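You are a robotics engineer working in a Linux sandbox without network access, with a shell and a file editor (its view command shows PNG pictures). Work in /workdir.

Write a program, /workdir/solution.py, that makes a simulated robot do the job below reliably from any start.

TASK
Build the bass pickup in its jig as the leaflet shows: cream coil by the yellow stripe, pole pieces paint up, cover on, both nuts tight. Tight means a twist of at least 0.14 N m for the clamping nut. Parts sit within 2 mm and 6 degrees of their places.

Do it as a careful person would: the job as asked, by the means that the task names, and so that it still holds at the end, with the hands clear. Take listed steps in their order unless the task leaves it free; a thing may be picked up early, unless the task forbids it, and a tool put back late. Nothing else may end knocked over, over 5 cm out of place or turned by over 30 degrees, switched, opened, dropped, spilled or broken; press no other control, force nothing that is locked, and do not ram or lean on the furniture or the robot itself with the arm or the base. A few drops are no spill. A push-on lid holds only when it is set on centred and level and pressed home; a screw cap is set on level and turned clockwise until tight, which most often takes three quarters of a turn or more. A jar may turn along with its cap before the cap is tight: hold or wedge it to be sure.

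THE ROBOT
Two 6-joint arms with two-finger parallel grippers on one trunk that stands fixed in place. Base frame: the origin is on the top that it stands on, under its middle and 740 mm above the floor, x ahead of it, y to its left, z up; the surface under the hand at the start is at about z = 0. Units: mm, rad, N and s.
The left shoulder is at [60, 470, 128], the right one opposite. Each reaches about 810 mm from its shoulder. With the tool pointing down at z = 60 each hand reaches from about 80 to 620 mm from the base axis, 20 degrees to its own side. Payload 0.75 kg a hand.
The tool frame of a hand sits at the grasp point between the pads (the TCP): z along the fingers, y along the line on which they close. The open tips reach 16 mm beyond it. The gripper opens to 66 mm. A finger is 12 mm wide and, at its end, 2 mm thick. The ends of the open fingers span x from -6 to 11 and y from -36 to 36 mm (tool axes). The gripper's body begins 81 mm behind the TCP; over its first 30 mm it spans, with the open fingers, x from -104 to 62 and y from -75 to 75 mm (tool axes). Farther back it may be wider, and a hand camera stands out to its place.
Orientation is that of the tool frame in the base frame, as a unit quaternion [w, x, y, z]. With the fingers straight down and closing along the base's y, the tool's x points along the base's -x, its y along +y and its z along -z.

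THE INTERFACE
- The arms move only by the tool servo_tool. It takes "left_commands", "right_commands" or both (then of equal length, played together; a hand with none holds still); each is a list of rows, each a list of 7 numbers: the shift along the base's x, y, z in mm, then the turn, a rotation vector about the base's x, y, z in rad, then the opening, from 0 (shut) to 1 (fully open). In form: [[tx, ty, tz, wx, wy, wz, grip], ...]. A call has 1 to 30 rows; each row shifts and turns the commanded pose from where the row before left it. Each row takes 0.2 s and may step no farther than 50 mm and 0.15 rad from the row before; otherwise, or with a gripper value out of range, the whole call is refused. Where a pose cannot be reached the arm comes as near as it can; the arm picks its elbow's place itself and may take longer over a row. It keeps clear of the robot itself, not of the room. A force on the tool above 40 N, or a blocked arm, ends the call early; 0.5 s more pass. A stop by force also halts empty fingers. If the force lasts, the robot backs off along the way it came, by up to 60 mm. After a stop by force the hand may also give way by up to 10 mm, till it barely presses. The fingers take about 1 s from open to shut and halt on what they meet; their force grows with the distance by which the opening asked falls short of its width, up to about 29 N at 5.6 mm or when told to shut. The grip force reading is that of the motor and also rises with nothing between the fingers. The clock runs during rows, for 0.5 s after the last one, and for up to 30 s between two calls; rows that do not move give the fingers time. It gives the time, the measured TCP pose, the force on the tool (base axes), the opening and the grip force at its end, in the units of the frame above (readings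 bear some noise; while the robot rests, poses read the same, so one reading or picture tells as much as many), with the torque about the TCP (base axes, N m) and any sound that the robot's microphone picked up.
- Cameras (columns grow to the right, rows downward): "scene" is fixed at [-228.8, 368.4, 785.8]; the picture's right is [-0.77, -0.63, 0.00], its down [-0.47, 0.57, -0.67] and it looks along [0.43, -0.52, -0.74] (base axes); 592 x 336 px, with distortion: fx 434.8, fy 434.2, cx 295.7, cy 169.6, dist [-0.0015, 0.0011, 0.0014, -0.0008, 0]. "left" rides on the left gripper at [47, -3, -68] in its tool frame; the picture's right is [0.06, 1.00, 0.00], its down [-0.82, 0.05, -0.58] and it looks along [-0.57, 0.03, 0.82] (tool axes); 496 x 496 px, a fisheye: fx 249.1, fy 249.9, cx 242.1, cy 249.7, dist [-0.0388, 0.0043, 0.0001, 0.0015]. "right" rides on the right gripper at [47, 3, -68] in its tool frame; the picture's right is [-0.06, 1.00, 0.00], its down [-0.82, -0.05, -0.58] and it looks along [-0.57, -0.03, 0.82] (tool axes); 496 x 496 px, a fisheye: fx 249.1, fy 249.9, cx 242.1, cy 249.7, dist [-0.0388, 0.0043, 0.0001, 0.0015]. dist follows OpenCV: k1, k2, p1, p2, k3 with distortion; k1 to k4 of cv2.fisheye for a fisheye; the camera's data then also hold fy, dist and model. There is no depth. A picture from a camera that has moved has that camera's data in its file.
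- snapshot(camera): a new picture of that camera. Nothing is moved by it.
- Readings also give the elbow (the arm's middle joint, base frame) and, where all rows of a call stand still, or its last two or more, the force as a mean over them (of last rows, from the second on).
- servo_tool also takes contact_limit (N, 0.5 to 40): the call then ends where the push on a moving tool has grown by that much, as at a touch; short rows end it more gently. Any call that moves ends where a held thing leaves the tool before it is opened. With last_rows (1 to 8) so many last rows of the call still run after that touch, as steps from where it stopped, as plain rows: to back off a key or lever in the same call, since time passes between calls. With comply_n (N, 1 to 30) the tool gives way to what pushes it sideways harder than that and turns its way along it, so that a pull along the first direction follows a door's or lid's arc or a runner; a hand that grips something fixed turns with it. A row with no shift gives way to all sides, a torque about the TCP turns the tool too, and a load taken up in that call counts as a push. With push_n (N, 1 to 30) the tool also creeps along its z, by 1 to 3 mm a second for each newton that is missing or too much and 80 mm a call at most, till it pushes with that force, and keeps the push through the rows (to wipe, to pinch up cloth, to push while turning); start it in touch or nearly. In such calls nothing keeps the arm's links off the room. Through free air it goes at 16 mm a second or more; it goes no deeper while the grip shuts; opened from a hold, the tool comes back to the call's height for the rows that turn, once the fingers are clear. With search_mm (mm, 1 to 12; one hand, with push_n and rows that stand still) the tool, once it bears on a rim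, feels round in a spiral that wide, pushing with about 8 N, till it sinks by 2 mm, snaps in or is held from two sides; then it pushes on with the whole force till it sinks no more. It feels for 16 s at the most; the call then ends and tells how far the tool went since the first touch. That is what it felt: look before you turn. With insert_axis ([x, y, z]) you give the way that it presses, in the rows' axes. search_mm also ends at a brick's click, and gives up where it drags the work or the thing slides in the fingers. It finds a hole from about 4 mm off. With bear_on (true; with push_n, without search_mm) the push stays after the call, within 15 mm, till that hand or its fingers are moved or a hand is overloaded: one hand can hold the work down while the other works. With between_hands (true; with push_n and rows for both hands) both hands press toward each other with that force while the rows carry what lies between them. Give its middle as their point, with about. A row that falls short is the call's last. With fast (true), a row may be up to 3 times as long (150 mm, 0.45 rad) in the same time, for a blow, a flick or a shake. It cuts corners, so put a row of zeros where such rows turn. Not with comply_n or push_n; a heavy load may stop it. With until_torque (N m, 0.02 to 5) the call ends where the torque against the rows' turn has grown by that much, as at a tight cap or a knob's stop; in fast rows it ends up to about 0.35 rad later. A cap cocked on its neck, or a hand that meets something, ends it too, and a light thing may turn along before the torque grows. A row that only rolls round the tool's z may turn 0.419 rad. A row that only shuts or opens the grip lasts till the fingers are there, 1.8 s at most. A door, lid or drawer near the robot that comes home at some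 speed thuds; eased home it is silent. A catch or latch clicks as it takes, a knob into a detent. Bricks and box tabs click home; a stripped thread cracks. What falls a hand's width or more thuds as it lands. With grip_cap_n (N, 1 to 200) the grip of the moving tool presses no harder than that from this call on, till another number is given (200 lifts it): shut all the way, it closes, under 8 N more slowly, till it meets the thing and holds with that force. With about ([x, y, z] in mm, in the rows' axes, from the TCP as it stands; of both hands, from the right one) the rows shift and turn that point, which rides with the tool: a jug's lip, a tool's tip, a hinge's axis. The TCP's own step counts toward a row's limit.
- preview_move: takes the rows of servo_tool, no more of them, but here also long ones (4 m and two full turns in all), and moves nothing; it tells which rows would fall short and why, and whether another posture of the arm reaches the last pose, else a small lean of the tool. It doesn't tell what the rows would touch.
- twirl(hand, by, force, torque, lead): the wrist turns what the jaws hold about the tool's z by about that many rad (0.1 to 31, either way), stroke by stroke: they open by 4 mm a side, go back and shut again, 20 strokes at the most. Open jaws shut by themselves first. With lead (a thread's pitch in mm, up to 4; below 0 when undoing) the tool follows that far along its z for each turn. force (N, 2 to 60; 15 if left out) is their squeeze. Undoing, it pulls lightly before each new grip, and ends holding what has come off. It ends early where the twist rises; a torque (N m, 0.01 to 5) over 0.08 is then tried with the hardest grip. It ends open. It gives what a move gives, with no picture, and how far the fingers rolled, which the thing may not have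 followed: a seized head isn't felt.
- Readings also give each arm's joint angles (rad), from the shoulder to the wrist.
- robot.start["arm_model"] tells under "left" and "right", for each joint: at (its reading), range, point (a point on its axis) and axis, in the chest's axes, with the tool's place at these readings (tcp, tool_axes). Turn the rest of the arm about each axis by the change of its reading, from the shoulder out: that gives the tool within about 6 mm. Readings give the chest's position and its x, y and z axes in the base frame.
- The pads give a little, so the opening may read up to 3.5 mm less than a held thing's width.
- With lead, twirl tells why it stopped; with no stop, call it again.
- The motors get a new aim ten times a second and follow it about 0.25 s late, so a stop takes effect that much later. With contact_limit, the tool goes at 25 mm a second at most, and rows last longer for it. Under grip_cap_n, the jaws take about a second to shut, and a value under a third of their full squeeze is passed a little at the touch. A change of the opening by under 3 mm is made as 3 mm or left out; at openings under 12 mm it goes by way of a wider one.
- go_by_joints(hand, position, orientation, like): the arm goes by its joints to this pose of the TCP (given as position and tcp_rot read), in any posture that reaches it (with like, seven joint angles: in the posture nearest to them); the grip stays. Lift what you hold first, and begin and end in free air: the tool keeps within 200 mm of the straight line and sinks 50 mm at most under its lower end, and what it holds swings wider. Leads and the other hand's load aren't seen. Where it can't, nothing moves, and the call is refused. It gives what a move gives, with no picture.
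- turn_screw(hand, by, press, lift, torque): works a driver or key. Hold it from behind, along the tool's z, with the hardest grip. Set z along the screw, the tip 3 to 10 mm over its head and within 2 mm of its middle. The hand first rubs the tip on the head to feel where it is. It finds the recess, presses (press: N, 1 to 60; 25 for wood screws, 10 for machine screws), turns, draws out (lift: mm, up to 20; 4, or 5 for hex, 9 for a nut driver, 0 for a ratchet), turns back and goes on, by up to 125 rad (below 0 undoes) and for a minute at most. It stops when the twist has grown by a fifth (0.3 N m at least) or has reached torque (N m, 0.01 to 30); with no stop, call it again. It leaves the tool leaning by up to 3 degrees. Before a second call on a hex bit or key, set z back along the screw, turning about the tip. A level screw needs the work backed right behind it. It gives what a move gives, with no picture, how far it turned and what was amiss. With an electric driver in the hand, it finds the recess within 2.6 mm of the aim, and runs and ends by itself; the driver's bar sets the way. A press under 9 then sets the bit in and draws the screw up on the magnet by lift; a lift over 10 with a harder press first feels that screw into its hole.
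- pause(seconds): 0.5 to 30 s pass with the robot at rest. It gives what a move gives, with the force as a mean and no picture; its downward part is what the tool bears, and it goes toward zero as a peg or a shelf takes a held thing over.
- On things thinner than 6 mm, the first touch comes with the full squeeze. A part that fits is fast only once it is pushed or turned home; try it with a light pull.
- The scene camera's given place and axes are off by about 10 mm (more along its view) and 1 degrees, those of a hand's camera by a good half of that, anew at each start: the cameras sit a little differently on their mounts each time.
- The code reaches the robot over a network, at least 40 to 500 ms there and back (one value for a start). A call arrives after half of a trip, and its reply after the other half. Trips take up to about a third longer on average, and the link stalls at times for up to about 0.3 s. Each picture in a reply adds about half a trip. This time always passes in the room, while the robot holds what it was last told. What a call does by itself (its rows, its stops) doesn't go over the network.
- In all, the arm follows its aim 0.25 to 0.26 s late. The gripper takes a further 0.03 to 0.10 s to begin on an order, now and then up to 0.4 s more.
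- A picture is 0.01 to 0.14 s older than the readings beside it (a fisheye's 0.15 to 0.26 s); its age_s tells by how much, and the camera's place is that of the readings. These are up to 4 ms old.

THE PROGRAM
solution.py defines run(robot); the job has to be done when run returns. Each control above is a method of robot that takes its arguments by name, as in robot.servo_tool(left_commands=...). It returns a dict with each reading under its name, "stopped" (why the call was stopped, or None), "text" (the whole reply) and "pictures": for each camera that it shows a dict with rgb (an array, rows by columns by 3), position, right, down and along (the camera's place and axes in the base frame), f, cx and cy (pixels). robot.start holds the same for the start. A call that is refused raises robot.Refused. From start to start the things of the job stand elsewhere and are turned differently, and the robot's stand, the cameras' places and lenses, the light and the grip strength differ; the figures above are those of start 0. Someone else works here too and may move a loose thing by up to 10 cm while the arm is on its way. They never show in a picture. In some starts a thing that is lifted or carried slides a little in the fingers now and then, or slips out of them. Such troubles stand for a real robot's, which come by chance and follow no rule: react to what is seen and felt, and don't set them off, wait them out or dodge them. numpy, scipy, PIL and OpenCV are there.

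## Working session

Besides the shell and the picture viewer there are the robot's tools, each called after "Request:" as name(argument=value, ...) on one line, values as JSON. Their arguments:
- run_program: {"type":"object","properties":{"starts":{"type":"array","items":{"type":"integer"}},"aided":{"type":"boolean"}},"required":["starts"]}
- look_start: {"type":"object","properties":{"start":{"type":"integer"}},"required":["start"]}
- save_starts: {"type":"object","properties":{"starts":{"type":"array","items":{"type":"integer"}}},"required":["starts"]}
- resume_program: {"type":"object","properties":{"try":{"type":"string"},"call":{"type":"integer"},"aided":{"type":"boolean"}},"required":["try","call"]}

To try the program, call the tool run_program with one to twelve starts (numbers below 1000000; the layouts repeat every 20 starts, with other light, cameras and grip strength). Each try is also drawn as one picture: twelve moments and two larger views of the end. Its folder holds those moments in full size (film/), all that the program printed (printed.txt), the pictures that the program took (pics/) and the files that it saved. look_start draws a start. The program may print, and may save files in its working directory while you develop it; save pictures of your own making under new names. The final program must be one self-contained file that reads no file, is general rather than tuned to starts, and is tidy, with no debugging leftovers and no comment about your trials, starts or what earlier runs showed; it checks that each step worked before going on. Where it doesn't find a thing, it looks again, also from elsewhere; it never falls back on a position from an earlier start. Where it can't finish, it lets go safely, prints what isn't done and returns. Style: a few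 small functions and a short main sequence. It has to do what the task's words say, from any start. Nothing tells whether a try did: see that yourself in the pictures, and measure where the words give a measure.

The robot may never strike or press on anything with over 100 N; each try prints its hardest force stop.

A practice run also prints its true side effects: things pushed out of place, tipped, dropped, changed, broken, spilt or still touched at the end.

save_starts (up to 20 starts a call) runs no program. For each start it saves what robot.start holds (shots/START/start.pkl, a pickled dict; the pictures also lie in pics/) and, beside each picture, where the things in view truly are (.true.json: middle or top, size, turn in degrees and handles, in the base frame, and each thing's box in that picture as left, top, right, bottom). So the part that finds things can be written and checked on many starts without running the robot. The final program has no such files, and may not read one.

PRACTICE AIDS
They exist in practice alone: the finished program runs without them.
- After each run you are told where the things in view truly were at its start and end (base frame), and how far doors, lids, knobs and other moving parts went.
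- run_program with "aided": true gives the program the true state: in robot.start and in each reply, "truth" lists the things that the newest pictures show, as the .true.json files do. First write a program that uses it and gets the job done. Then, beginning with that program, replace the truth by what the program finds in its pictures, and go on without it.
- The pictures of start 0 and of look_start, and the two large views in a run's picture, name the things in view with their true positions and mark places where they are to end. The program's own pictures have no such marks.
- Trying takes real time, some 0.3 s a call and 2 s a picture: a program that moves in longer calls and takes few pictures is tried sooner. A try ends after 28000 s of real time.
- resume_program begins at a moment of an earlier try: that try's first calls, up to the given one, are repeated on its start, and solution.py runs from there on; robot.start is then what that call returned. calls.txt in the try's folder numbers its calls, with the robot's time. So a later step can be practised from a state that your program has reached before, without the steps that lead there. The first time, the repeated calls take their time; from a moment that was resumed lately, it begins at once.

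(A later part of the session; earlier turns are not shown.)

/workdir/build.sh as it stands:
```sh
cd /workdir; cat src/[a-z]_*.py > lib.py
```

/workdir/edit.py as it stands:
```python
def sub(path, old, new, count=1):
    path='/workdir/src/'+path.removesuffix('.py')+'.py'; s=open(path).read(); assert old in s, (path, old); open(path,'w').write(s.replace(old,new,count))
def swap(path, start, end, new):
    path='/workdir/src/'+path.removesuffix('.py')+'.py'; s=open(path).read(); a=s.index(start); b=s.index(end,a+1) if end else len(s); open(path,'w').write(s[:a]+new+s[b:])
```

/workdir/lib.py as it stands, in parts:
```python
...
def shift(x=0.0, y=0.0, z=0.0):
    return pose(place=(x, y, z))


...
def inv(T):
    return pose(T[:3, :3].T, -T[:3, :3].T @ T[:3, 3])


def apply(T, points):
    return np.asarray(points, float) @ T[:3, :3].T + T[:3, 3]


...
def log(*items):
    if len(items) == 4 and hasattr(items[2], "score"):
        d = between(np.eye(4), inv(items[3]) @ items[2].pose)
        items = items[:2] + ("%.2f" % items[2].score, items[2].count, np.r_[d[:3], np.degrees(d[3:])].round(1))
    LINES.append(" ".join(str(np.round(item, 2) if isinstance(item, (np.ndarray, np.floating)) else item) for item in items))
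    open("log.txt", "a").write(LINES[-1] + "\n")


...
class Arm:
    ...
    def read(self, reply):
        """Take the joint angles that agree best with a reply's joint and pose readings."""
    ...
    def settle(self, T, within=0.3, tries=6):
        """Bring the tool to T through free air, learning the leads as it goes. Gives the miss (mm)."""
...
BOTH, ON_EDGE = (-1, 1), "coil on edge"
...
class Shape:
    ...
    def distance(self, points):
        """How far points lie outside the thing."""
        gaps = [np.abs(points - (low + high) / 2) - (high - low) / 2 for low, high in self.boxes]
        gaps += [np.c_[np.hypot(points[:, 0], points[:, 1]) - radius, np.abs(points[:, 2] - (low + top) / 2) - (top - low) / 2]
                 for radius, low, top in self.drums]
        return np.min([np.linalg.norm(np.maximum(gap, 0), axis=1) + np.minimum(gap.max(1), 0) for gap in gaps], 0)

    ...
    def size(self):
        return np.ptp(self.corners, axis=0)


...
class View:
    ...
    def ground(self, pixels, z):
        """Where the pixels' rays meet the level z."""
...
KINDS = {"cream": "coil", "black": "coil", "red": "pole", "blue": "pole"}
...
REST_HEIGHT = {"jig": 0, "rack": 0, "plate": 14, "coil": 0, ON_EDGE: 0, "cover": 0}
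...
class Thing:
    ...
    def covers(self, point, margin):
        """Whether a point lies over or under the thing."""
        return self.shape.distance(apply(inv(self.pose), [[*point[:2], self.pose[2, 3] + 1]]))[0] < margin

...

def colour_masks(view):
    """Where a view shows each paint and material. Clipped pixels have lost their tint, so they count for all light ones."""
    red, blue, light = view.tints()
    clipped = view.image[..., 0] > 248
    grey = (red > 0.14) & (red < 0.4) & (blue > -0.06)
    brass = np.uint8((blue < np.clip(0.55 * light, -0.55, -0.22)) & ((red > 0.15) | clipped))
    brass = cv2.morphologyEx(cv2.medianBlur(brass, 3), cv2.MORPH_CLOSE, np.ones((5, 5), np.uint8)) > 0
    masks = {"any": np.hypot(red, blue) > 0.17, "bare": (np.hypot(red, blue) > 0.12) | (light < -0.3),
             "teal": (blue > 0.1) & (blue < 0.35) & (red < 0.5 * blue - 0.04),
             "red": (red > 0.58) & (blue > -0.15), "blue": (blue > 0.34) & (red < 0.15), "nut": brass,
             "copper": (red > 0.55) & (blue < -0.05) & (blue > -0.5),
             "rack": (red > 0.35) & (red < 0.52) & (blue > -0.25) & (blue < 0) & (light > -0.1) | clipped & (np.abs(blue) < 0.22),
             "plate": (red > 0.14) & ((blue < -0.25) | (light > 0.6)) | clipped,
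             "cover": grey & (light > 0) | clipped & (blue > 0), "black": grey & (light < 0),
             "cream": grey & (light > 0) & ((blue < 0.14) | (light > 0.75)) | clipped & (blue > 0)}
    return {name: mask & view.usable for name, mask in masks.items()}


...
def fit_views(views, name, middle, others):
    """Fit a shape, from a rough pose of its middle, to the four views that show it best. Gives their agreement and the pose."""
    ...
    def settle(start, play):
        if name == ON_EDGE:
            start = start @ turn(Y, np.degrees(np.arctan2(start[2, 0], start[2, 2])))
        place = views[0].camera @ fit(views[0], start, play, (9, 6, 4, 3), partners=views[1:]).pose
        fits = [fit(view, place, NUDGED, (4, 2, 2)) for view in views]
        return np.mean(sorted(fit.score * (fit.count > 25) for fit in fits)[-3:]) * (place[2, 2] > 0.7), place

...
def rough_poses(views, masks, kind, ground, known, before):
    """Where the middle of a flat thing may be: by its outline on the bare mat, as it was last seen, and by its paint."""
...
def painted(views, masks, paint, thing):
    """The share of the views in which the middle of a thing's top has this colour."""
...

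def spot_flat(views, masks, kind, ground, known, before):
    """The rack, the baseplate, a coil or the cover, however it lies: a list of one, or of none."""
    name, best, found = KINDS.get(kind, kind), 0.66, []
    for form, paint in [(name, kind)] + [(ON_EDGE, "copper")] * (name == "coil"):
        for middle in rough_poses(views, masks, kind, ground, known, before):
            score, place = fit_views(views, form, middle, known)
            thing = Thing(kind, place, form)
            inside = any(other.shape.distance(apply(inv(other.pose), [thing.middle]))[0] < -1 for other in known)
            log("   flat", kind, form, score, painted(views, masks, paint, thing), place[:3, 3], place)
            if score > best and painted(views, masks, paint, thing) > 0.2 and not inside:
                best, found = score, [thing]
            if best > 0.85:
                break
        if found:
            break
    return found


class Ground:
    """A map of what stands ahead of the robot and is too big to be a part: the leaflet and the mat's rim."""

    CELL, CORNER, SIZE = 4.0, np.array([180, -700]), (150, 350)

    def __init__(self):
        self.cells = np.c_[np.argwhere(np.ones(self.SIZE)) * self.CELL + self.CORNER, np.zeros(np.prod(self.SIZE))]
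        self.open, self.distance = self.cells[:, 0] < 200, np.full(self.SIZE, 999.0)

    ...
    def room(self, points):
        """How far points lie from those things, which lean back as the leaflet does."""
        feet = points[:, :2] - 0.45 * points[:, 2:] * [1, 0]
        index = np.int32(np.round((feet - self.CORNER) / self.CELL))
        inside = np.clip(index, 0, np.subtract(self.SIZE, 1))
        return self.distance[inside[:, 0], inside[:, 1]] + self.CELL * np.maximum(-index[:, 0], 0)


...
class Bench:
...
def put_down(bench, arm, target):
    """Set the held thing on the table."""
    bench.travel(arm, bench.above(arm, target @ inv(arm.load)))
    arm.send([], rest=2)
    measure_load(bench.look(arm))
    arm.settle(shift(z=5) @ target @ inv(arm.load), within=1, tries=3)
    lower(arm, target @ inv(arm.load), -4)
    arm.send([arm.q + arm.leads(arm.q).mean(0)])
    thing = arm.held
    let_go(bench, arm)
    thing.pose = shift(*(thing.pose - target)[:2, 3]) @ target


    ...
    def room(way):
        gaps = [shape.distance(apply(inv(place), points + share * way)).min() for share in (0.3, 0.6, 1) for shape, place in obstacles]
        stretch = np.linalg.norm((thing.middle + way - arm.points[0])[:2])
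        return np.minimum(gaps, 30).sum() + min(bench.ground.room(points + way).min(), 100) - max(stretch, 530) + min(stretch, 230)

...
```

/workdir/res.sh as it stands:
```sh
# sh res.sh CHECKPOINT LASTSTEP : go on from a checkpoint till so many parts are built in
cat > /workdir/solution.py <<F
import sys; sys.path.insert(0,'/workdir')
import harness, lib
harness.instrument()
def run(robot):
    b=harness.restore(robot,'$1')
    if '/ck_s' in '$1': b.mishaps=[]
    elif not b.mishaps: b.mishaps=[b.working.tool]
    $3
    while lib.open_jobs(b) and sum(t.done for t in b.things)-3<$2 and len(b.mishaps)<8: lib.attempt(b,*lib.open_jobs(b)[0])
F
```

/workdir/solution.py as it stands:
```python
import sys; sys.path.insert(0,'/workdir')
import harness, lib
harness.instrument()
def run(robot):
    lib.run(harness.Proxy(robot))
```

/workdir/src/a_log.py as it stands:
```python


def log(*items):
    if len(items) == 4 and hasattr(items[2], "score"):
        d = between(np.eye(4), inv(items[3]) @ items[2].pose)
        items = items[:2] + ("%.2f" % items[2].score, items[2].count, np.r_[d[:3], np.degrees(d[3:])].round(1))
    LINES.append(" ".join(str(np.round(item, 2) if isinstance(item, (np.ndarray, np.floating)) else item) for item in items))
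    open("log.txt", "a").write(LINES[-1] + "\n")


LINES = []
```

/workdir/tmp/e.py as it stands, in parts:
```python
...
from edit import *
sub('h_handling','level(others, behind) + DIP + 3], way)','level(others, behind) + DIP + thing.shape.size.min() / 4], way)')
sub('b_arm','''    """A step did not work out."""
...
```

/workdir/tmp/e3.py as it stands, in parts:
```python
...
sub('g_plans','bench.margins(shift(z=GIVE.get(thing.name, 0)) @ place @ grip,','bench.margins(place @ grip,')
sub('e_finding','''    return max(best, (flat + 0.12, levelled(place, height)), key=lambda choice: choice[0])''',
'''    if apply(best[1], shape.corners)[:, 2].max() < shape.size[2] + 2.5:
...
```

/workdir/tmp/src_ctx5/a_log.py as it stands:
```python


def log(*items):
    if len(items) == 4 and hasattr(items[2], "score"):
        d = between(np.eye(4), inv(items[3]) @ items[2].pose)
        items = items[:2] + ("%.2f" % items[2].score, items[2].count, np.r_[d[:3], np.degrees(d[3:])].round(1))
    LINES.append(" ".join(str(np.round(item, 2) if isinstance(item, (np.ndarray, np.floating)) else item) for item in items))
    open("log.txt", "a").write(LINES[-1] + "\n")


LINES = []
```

```bash
cd /workdir && python - <<'E'
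from edit import *
swap('e_finding','def spot_flat(','class Ground:','''def possible(thing, ground, known):
    """Whether a thing can be at its place: on the table, clear of the leaflet, neither floating nor inside another thing."""
    near = [other for other in known if other.covers(thing.middle, thing.shape.size[1] / 2)]
    inside = any(other.shape.distance(apply(inv(other.pose), [thing.middle]))[0] < -1
                 or other.name == "cover" and other.covers(thing.middle, 5) and thing.top < other.top for other in near)
    return (thing.middle[0] > 0 and ground.room(thing.middle[None])[0] > -10 and not inside
            and thing.bottom < max([REST_HEIGHT[thing.name]] + [other.top for other in near]) + 10)


def spot_flat(views, masks, kind, ground, known, before):
    """The rack, the baseplate, a coil or the cover, however it lies: a list of one, or of none."""
    name, best, found = KINDS.get(kind, kind), 0.66, []
    for form, paint in [(name, kind)] + [(ON_EDGE, "copper")] * (name == "coil"):
        for middle in rough_poses(views, masks, kind, ground, known, before):
            score, place = fit_views(views, form, middle, known)
            thing = Thing(kind, place, form)
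            log("   flat", kind, form, score, painted(views, masks, paint, thing), possible(thing, ground, known), place[:3, 3], place)
            if score > best and painted(views, masks, paint, thing) > 0.2 and possible(thing, ground, known):
                best, found = score, [thing]
            if best > 0.85:
                return found
    return found


''')
sub('h_handling','arm.settle(shift(z=5) @ target @ inv(arm.load), within=1, tries=3)\n    lower','arm.settle(shift(z=12) @ target @ inv(arm.load), within=1, tries=3)\n    lower')
E
sh build.sh; sh res.sh 099_start99/ck_t178.pkl 3; cat solution.py | tail -4; cat exploretest.py | head -40
```

```text
    if '/ck_s' in '099_start99/ck_t178.pkl': b.mishaps=[]
    elif not b.mishaps: b.mishaps=[b.working.tool]
    
    while lib.open_jobs(b) and sum(t.done for t in b.things)-3<3 and len(b.mishaps)<8: lib.attempt(b,*lib.open_jobs(b)[0])
from dataset import *
import sys,multiprocessing,os
cv2.setNumThreads(1)
MAT=float(os.environ.get('MAT',0))
def one(run):
    n=number(run); tweak=None
    if MAT:
        D=pickle.load(open('tmp/cams.pkl','rb'))
        tweak=lambda rgb,hand: np.uint8(np.clip(rgb*(MAT/D[n,hand[0].upper()][0]),0,255))
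    b,V=load(run,tweak); J=jig_truth(n); LINES.clear()
    fingers=[sight_fingers([v for v in V if v.arm is a][4]) for a in b.arms]
    S=agreeing(sight_jig(V[:-4])); best=max(S,key=lambda s:s.fit.count); b.jig=Thing('jig',levelled(best.view.camera@best.fit.pose,0))
    b.tune(V,fingers+S); b.ground.add(V[:-4],{v:colour_masks(v) for v in V[:-4]},[b.jig])
    b.tune(V,fingers+S+[s for v in V for s in sight_level_things(v)])
    b.jig.done,b.things=True,[b.jig]; b.take_stock(V)
    s=f"{run} sights {[sum(x.view.arm is a for x in S) for a in b.arms]} jig {(b.jig.pose[:2,3]-J).round(1)} {heading(b.jig.pose[:3,0]):.1f}"
    T=truth(n); off=np.r_[b.jig.pose[:2,3]-J,0]
    def err(t):
        c=[x for x in T if {'pole':'pole','nut':'nut','coil':'coil',ON_EDGE:'coil','plate':'baseplate','cover':'cover'}[t.name] in x['name']]
        return min(np.linalg.norm((t.middle-off-x['centre'])[:2]) for x in c)
    for k in ("rack","plate","cover","cream","black"):
        t=[t for t in b.things if t.kind==k]; sc=max([l[3] for l in LINES if l[1]==k],default=0); p=max([l[4] for l in LINES if l[1]==k and l[3]==sc],default=0)
        s+=f" {k} "+('NONE' if not t else '' if k=='rack' else f'{err(t[0]):.0f}'+'T'*int(t[0].pose[2,2]<.9999))+f"({sc:.2f},{p:.1f})"
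    for k in COUNTS:
        t=[t for t in b.things if t.kind==k]; s+=f" {k} {len(t)}"+''.join(f'!{err(x):.0f}' for x in t if err(x)>7)
    print(s,flush=True)
if __name__=='__main__':
    with multiprocessing.Pool(2) as P: P.map(one,sys.argv[1:],1)
```

Request:
resume_program(try="099_start99", call=178)

```text
start 99: the program ran to its end; ended at 535 s after 156 calls; force stops 0; side effects: none; picture: runs/100_start99/film.png
truly, at the start (base frame, mm): pickup baseplate middle [283.0, 235.0, 18.0], turned -90.0 degrees; pickup coil middle [322.0, 141.0, 6.0], turned -175.0 degrees; pole piece middle [118.0, -61.0, 10.0], turned -114.0 degrees; pole piece middle [245.0, -282.0, 10.0], turned 17.0 degrees; pole piece middle [304.0, -220.0, 14.0], turned -90.0 degrees; pole piece middle [430.0, -214.0, 10.0], turned 26.0 degrees; pickup coil middle [418.0, 361.0, 6.0], turned 31.0 degrees; pole piece middle [245.0, -195.0, 10.0], turned -114.0 degrees; pole piece middle [133.0, -331.0, 10.0], turned -139.0 degrees; pole piece middle [147.0, -67.0, 10.0], turned 22.0 degrees; pole piece middle [247.0, -235.0, 10.0], turned 49.0 degrees; pickup cover middle [474.0, 260.0, 10.0], turned -17.0 degrees; clamping nut middle [407.0, -107.0, 11.0], turned -57.0 degrees; clamping nut middle [292.0, -394.0, 11.0], turned -78.0 degrees; leaflet middle [624.0, -78.0, 133.0], turned -100.0 degrees
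truly, at the end (base frame, mm): pickup baseplate middle [313.0, -1.0, 32.0], turned -90.0 degrees; pickup coil middle [296.0, 0.0, 36.0], turned 90.0 degrees; pole piece middle [118.0, -61.0, 10.0], turned -114.0 degrees; pole piece middle [245.0, -282.0, 10.0], turned 17.0 degrees; pole piece middle [304.0, -220.0, 14.0], turned -90.0 degrees; pole piece middle [430.0, -214.0, 10.0], turned 26.0 degrees; pickup coil middle [329.0, -1.0, 36.0], turned 90.0 degrees; pole piece middle [245.0, -195.0, 10.0], turned -114.0 degrees; pole piece middle [133.0, -331.0, 10.0], turned -139.0 degrees; pole piece middle [147.0, -67.0, 10.0], turned 22.0 degrees; pole piece middle [247.0, -235.0, 10.0], turned 49.0 degrees; pickup cover middle [474.0, 260.0, 10.0], turned -17.0 degrees; clamping nut middle [407.0, -107.0, 11.0], turned -57.0 degrees; clamping nut middle [292.0, -394.0, 11.0], turned -78.0 degrees; leaflet middle [624.0, -78.0, 133.0], turned -100.0 degrees
```

```bash
cd /workdir && grep -v "^ \[\|   round" runs/100_start99/log.txt | cut -c1-130 | head -70; sed -n 1,3p runs/100_start99/calls.txt
```

```text
checkpoint t178 call 178
[0] [1] [2] [3]    flat cream coil 0.45 0.16 True [263.47 162.16  12.64] [[ -0.19  -0.94   0.29 263.47]
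   flat cream coil 0.54 0.97 False [452.14 235.08   0.  ] [[  0.36  -0.93   0.   452.14]
   flat cream coil 0.67 0.94 False [461.29 241.98   0.  ] [[  0.29  -0.96   0.   461.29]
   flat cream coil 0.64 0.97 False [451.75 237.15   0.  ] [[ -0.29   0.96   0.   451.75]
   flat cream coil on edge 0.98 0.21 True [265.95 154.76   0.  ] [[ -0.36  -0.93   0.   265.95]
STOCK cover[472,261,10] black[415,361,6] red[429,-214,10] red[245,-281,10] red[116,-62,10] red[302,-220,14] blue[146,-67,10] blue[
[4] seated cream 0.04 4 [ 0.   0.4 -1.4  0.   0.   0. ]
   off [0.05 0.36 1.47] jig 0.98 182 
[5] seated cream 0.07 8 [-0.1  0.2 -0.7 -0.4 -0.1 -0.1]
   off [0.19 0.34 1.06] jig 0.69 135 
[6] seated cream 0.06 7 [-0.1 -0.3 -0.1  0.3 -0.2  0.1]
   off [0.3  0.4  0.37] jig 0.77 151 
[7] [8] [9] [10]    flat cream coil 0.56 0.0 True [266.37 154.71   0.  ] [[ -0.36  -0.93   0.   266.37]
   flat cream coil 0.45 0.11 True [264.99 155.29   0.  ] [[ -0.34  -0.94   0.   264.99]
   flat cream coil 0.47 0.0 True [291.92 164.32   0.  ] [[ -0.35  -0.94   0.   291.92]
   flat cream coil 0.64 0.97 False [444.58 236.77   0.  ] [[  0.3   -0.96   0.   444.58]
   flat cream coil 0.12 0.97 False [461.76 244.11   0.  ] [[  0.28  -0.96   0.   461.76]
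   flat cream coil on edge 1.12 0.33 True [265.88 154.46   0.  ] [[ -0.36  -0.93   0.   265.88]
STOCK cover[472,261,10] black[415,361,6] red[429,-214,10] red[245,-281,10] red[116,-62,10] red[302,-220,14] blue[146,-67,10] blue[
FETCH cream left 0.3 [265.88 154.46   9.  ] [0. 0. 1.] to [182.08 116.76   4.3 ] lean 0
[11] track cream 0.95 53 [ 0.1  0.4 -0.2 -0.  -0.  -0.1]
   filled 0.95
[12] track cream 0.84 47 [-0.2  0.3 -0.2 -0.   0.  -0. ]
   filled 0.84
[13] load cream 1.00 52 [ 0.  -1.1  0.8 -3.5  0.   0. ]
  lower 5.7 [-0.93  0.6   4.3 ] floor -4 F 3.3 r 361 coil on edge
  lower 0.2 [-1.13 -0.96  1.59] floor -4 F 7.1 r 363 coil on edge
  lower -4 [-0.19 -2.7   1.2 ] floor -4 F 12.5 r 365 coil on edge
[14] [15] [16] [17]    flat cream coil 1.07 0.98 True [173.43 118.87   0.  ] [[ -0.85  -0.53   0.   173.43]
STOCK cover[472,261,10] black[415,361,6] red[429,-214,10] red[245,-281,10] red[116,-62,10] red[302,-220,14] blue[146,-67,10] blue[
FETCH cream left 5.4 [173.43 118.87   6.  ] [0. 0. 1.] to [296.35   0.05  30.  ] lean 15
[18] track cream 0.97 130 [-0.  -0.4 -0.1  0.   0.   0. ]
   filled 0.97
[19] track cream 0.95 127 [ 0.1 -0.1  0.5  0.1  0.   0. ]
   filled 0.95
[20] load cream 0.81 98 [-0.   0.2 -0.4  0.7 -0.  -0. ]
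jig jig 0.77 130 [ 0.8 -0.1  0.2  0.  -0.  -0.2]
base plate 0.78 58 [-0.4 -0.3 -0.   0.   0.   0.1]
[21] load cream 0.87 105 [-0.   0.2 -0.4  0.7  0.  -0. ]
jig jig 0.70 116 [ 0.5 -0.3  0.1  0.1 -0.   0.1]
base plate 0.75 60 [-0.1 -0.7 -0.  -0.   0.   0. ]
  lined up 4 [ 0.17 -0.41] 4.52
  dip [-0.39  0.48 -6.94] [-3.3  5.4  1.3]
  lower -2.5 [0.13 0.19 0.43] floor -2.5 F -1.2 r 520 coil
[22] seated cream 0.85 114 [-0.3 -0.1 -0.4  1.  -0.5 -0. ]
   off [0.36 0.32 1.28] jig 0.76 141 
checkpoint s1 call 300
FETCH black left 7.6 [415.14 361.07   6.  ] [0. 0. 1.] to [329.35   0.17  30.  ] lean 15
[23] track black 0.93 124 [ 0.8  0.2  0.3  0.  -0.  -0.1]
   filled 0.93
[24] track black 0.90 120 [-0.   0.2  0.3  0.  -0.  -0. ]
   filled 0.9
[25] load black 0.68 84 [ 0.1  0.3 -0.3  1.1 -0.   0. ]
jig jig 0.70 110 [ 0.7 -0.   0.2  0.  -0.   0. ]
base plate 0.58 29 [-0.2 -0.6 -0.  -0.  -0.  -0.4]
[26] load black 0.67 82 [0.2 0.4 0.  0.2 0.  0.1]
jig jig 0.78 121 [ 0.4 -0.5 -0.   0.1 -0.1  0. ]
base plate 0.74 48 [-0.3 -0.5  0.   0.  -0.   0. ]
  lined up 4 [ 0.18 -0.41] 4.44
  dip [ 0.35 -0.17 -2.21] [-2.   5.1  3.1]
  stir 1.5 [ 0.36 -0.1  -4.95] [-0.6  1.4  2.5]
  lower -2.5 [-0.32  0.08 -0.36] floor -2.5 F 9.7 r 536 coil
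[27] seated black 0.86 115 [-0.3 -0.8 -0.4  0.2 -0.6  0.1]
   off [0.47 0.8  0.65] jig 0.84 141 
checkpoint s2 call 334
1 0.8 s go_by_joints
2 2.8 s servo_tool
3 3.6 s go_by_joints
```

```bash
cd /workdir && python - <<'E'
from edit import *
swap('e_finding','def possible(','def spot_flat(','''def possible(thing, known):
    """Whether a thing can be at its place: ahead of the robot, and neither floating nor inside another thing."""
    near = [other for other in known if other.covers(thing.middle, thing.shape.size[1] / 2)]
    inside = any(other.shape.distance(apply(inv(other.pose), [thing.middle]))[0] < -1
                 or other.name == "cover" and other.covers(thing.middle, 5) and thing.top < other.top - 3 for other in near)
    floating = thing.bottom > max([REST_HEIGHT[thing.name]] + [other.top for other in near]) + 16
    return thing.middle[0] > 0 and not inside and not floating


''')
sub('e_finding','possible(thing, ground, known)','possible(thing, known)',5)
sub('d_vision' if 'def colour_masks' in open('src/d_vision.py').read() else 'e_finding','"copper": (red > 0.55) & (blue < -0.05)','"copper": ((red > 0.55) | clipped) & (blue < -0.05)')
E
sh build.sh; grep -n "possible" src/*.py | cut -c1-150; time python exploretest.py 099_start99 099_start98 099_start1005 099_start1021 099_start1023 099_start1028 099_start1045 099_start1058 099_start1070 099_start1076 099_start1093 099_start1097 2>&1 | cut -c1-200
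```

```text
src/e_finding.py:370:def possible(thing, known):
src/e_finding.py:386:            log("   flat", kind, form, score, painted(views, masks, paint, thing), possible(thing, known), place[:3, 3], place)
src/e_finding.py:387:            if score > best and painted(views, masks, paint, thing) > 0.2 and possible(thing, known):
099_start98 sights [6, 9] jig [-0.3 -0.1] -0.4 rack (1.10,1.0) plate 2(1.06,1.0) cover 2(1.12,1.0) cream 1(1.12,1.0) black 3(1.08,0.7) red 4 blue 4!8!15 nut 2
099_start99 sights [6, 6] jig [-0.2  0.2] 0.2 rack (1.10,1.0) plate 2(1.01,1.0) cover 2(1.08,1.0) cream 0(1.12,1.0) black 3(0.87,0.8) red 4 blue 4 nut 2
099_start1005 sights [7, 9] jig [-0.9 -0.7] 1.1 rack (1.11,1.0) plate 5(1.04,1.0) cover 5(1.12,1.0) cream 5(1.12,1.0) black 8(1.08,0.9) red 4 blue 4 nut 2
099_start1021 sights [6, 10] jig [ 7.1 -3. ] -0.5 rack (1.09,1.0) plate 1(1.04,1.0) cover 2(1.10,1.0) cream 0(1.12,1.0) black 2(1.07,0.8) red 4 blue 4 nut 2
099_start1023 sights [3, 8] jig [-3.4 -0.8] -0.1 rack (1.10,1.0) plate 1(1.00,1.0) cover 1(1.08,1.0) cream 2(1.08,1.0) black 0(0.95,0.5) red 4!209 blue 4!143!150 nut 2
099_start1028 sights [6, 6] jig [-0.1  1.5] -0.1 rack (1.11,1.0) plate 1(1.04,1.0) cover 1(1.10,1.0) cream 0(1.10,1.0) black 1(0.99,0.0) red 4 blue 4 nut 2
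099_start1045 sights [7, 9] jig [-0.8 -0.2] 1.1 rack (1.10,1.0) plate 5(1.04,1.0) cover 5(1.11,1.0) cream 5(1.12,1.0) black 8(1.07,0.8) red 4 blue 4 nut 2
099_start1058 sights [6, 8] jig [-0.4  0.4] -0.4 rack (1.11,1.0) plate 2(1.03,1.0) cover 2(1.09,1.0) cream 1(1.12,1.0) black 3(1.02,0.5) red 4 blue 4 nut 2
099_start1070 sights [6, 9] jig [ 5.6 -1.6] 0.0 rack (1.12,1.0) plate 0(1.04,1.0) cover 1(1.11,1.0) cream 1(1.12,1.0) black 0(1.00,1.0) red 4 blue 4 nut 2
099_start1076 sights [6, 6] jig [-9.1 -3.3] -0.8 rack (1.12,1.0) plate 3(1.07,1.0) cover 4(1.11,1.0) cream 2(1.12,1.0) black 2(1.06,0.9) red 4!47!46 blue 4 nut 2
099_start1093 sights [9, 9] jig [-6.   1.1] 0.1 rack (1.11,1.0) plate 1(1.05,1.0) cover 0(1.08,1.0) cream 0(1.12,1.0) black 1(1.02,0.7) red 4 blue 4 nut 2
099_start1097 sights [6, 9] jig [3.3 3.6] 0.8 rack (1.10,1.0) plate 3(1.04,1.0) cover 3(1.10,1.0) cream 2(1.12,1.0) black 6(1.02,0.9) red 4 blue 4 nut 2
real	3m39.111s
user	6m43.371s
sys	0m0.729s
```

```bash
cd /workdir && cat final.py && sh build.sh && python final.py && awk 'length>135' solution.py; wc -l solution.py; python -c "import ast;ast.parse(open('solution.py').read())"; grep -n "log(\|open(\|pickle\|harness\|import " solution.py | head -20; grep -n "def possible" -A24 solution.py; grep -n '"copper": ' solution.py; grep -n "shift(z=12)" solution.py
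```

```text
"""Make the self-contained solution from the sources: drop the dev log."""
import glob,re,ast
text=''.join(open(f).read() for f in sorted(glob.glob('/workdir/src/[a-z]_*.py')) if not f.endswith('a_log.py'))
lines=[l for l in text.split('\n') if not re.match(r'\s*log\(',l)]
text='\n'.join(lines); ast.parse(text); assert not re.search(r'(?<![\w.])log\(',text)
open('/workdir/solution.py','w').write(text); print(len(lines),'lines')
1928 lines
1927 solution.py
7:import collections
8:import contextlib
9:import functools
10:import itertools
11:import re
13:import cv2
14:import numpy as np
15:from scipy.optimize import least_squares
16:from scipy.spatial.transform import Rotation
543:        light = np.log(self.image + 8)
969:def possible(thing, known):
970-    """Whether a thing can be at its place: ahead of the robot, and neither floating nor inside another thing."""
971-    near = [other for other in known if other.covers(thing.middle, thing.shape.size[1] / 2)]
972-    inside = any(other.shape.distance(apply(inv(other.pose), [thing.middle]))[0] < -1
973-                 or other.name == "cover" and other.covers(thing.middle, 5) and thing.top < other.top - 3 for other in near)
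974-    floating = thing.bottom > max([REST_HEIGHT[thing.name]] + [other.top for other in near]) + 16
975-    return thing.middle[0] > 0 and not inside and not floating
976-
977-
978-def spot_flat(views, masks, kind, ground, known, before):
979-    """The rack, the baseplate, a coil or the cover, however it lies: a list of one, or of none."""
980-    name, best, found = KINDS.get(kind, kind), 0.66, []
981-    for form, paint in [(name, kind)] + [(ON_EDGE, "copper")] * (name == "coil"):
982-        for middle in rough_poses(views, masks, kind, ground, known, before):
983-            score, place = fit_views(views, form, middle, known)
984-            thing = Thing(kind, place, form)
985-            if score > best and painted(views, masks, paint, thing) > 0.2 and possible(thing, known):
986-                best, found = score, [thing]
987-            if best > 0.85:
988-                return found
989-    return found
990-
991-
992-class Ground:
993-    """A map of what stands ahead of the robot and is too big to be a part: the leaflet and the mat's rim."""
663:             "copper": ((red > 0.55) | clipped) & (blue < -0.05) & (blue > -0.5),
1500:    arm.settle(shift(z=12) @ target @ inv(arm.load), within=1, tries=3)
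```

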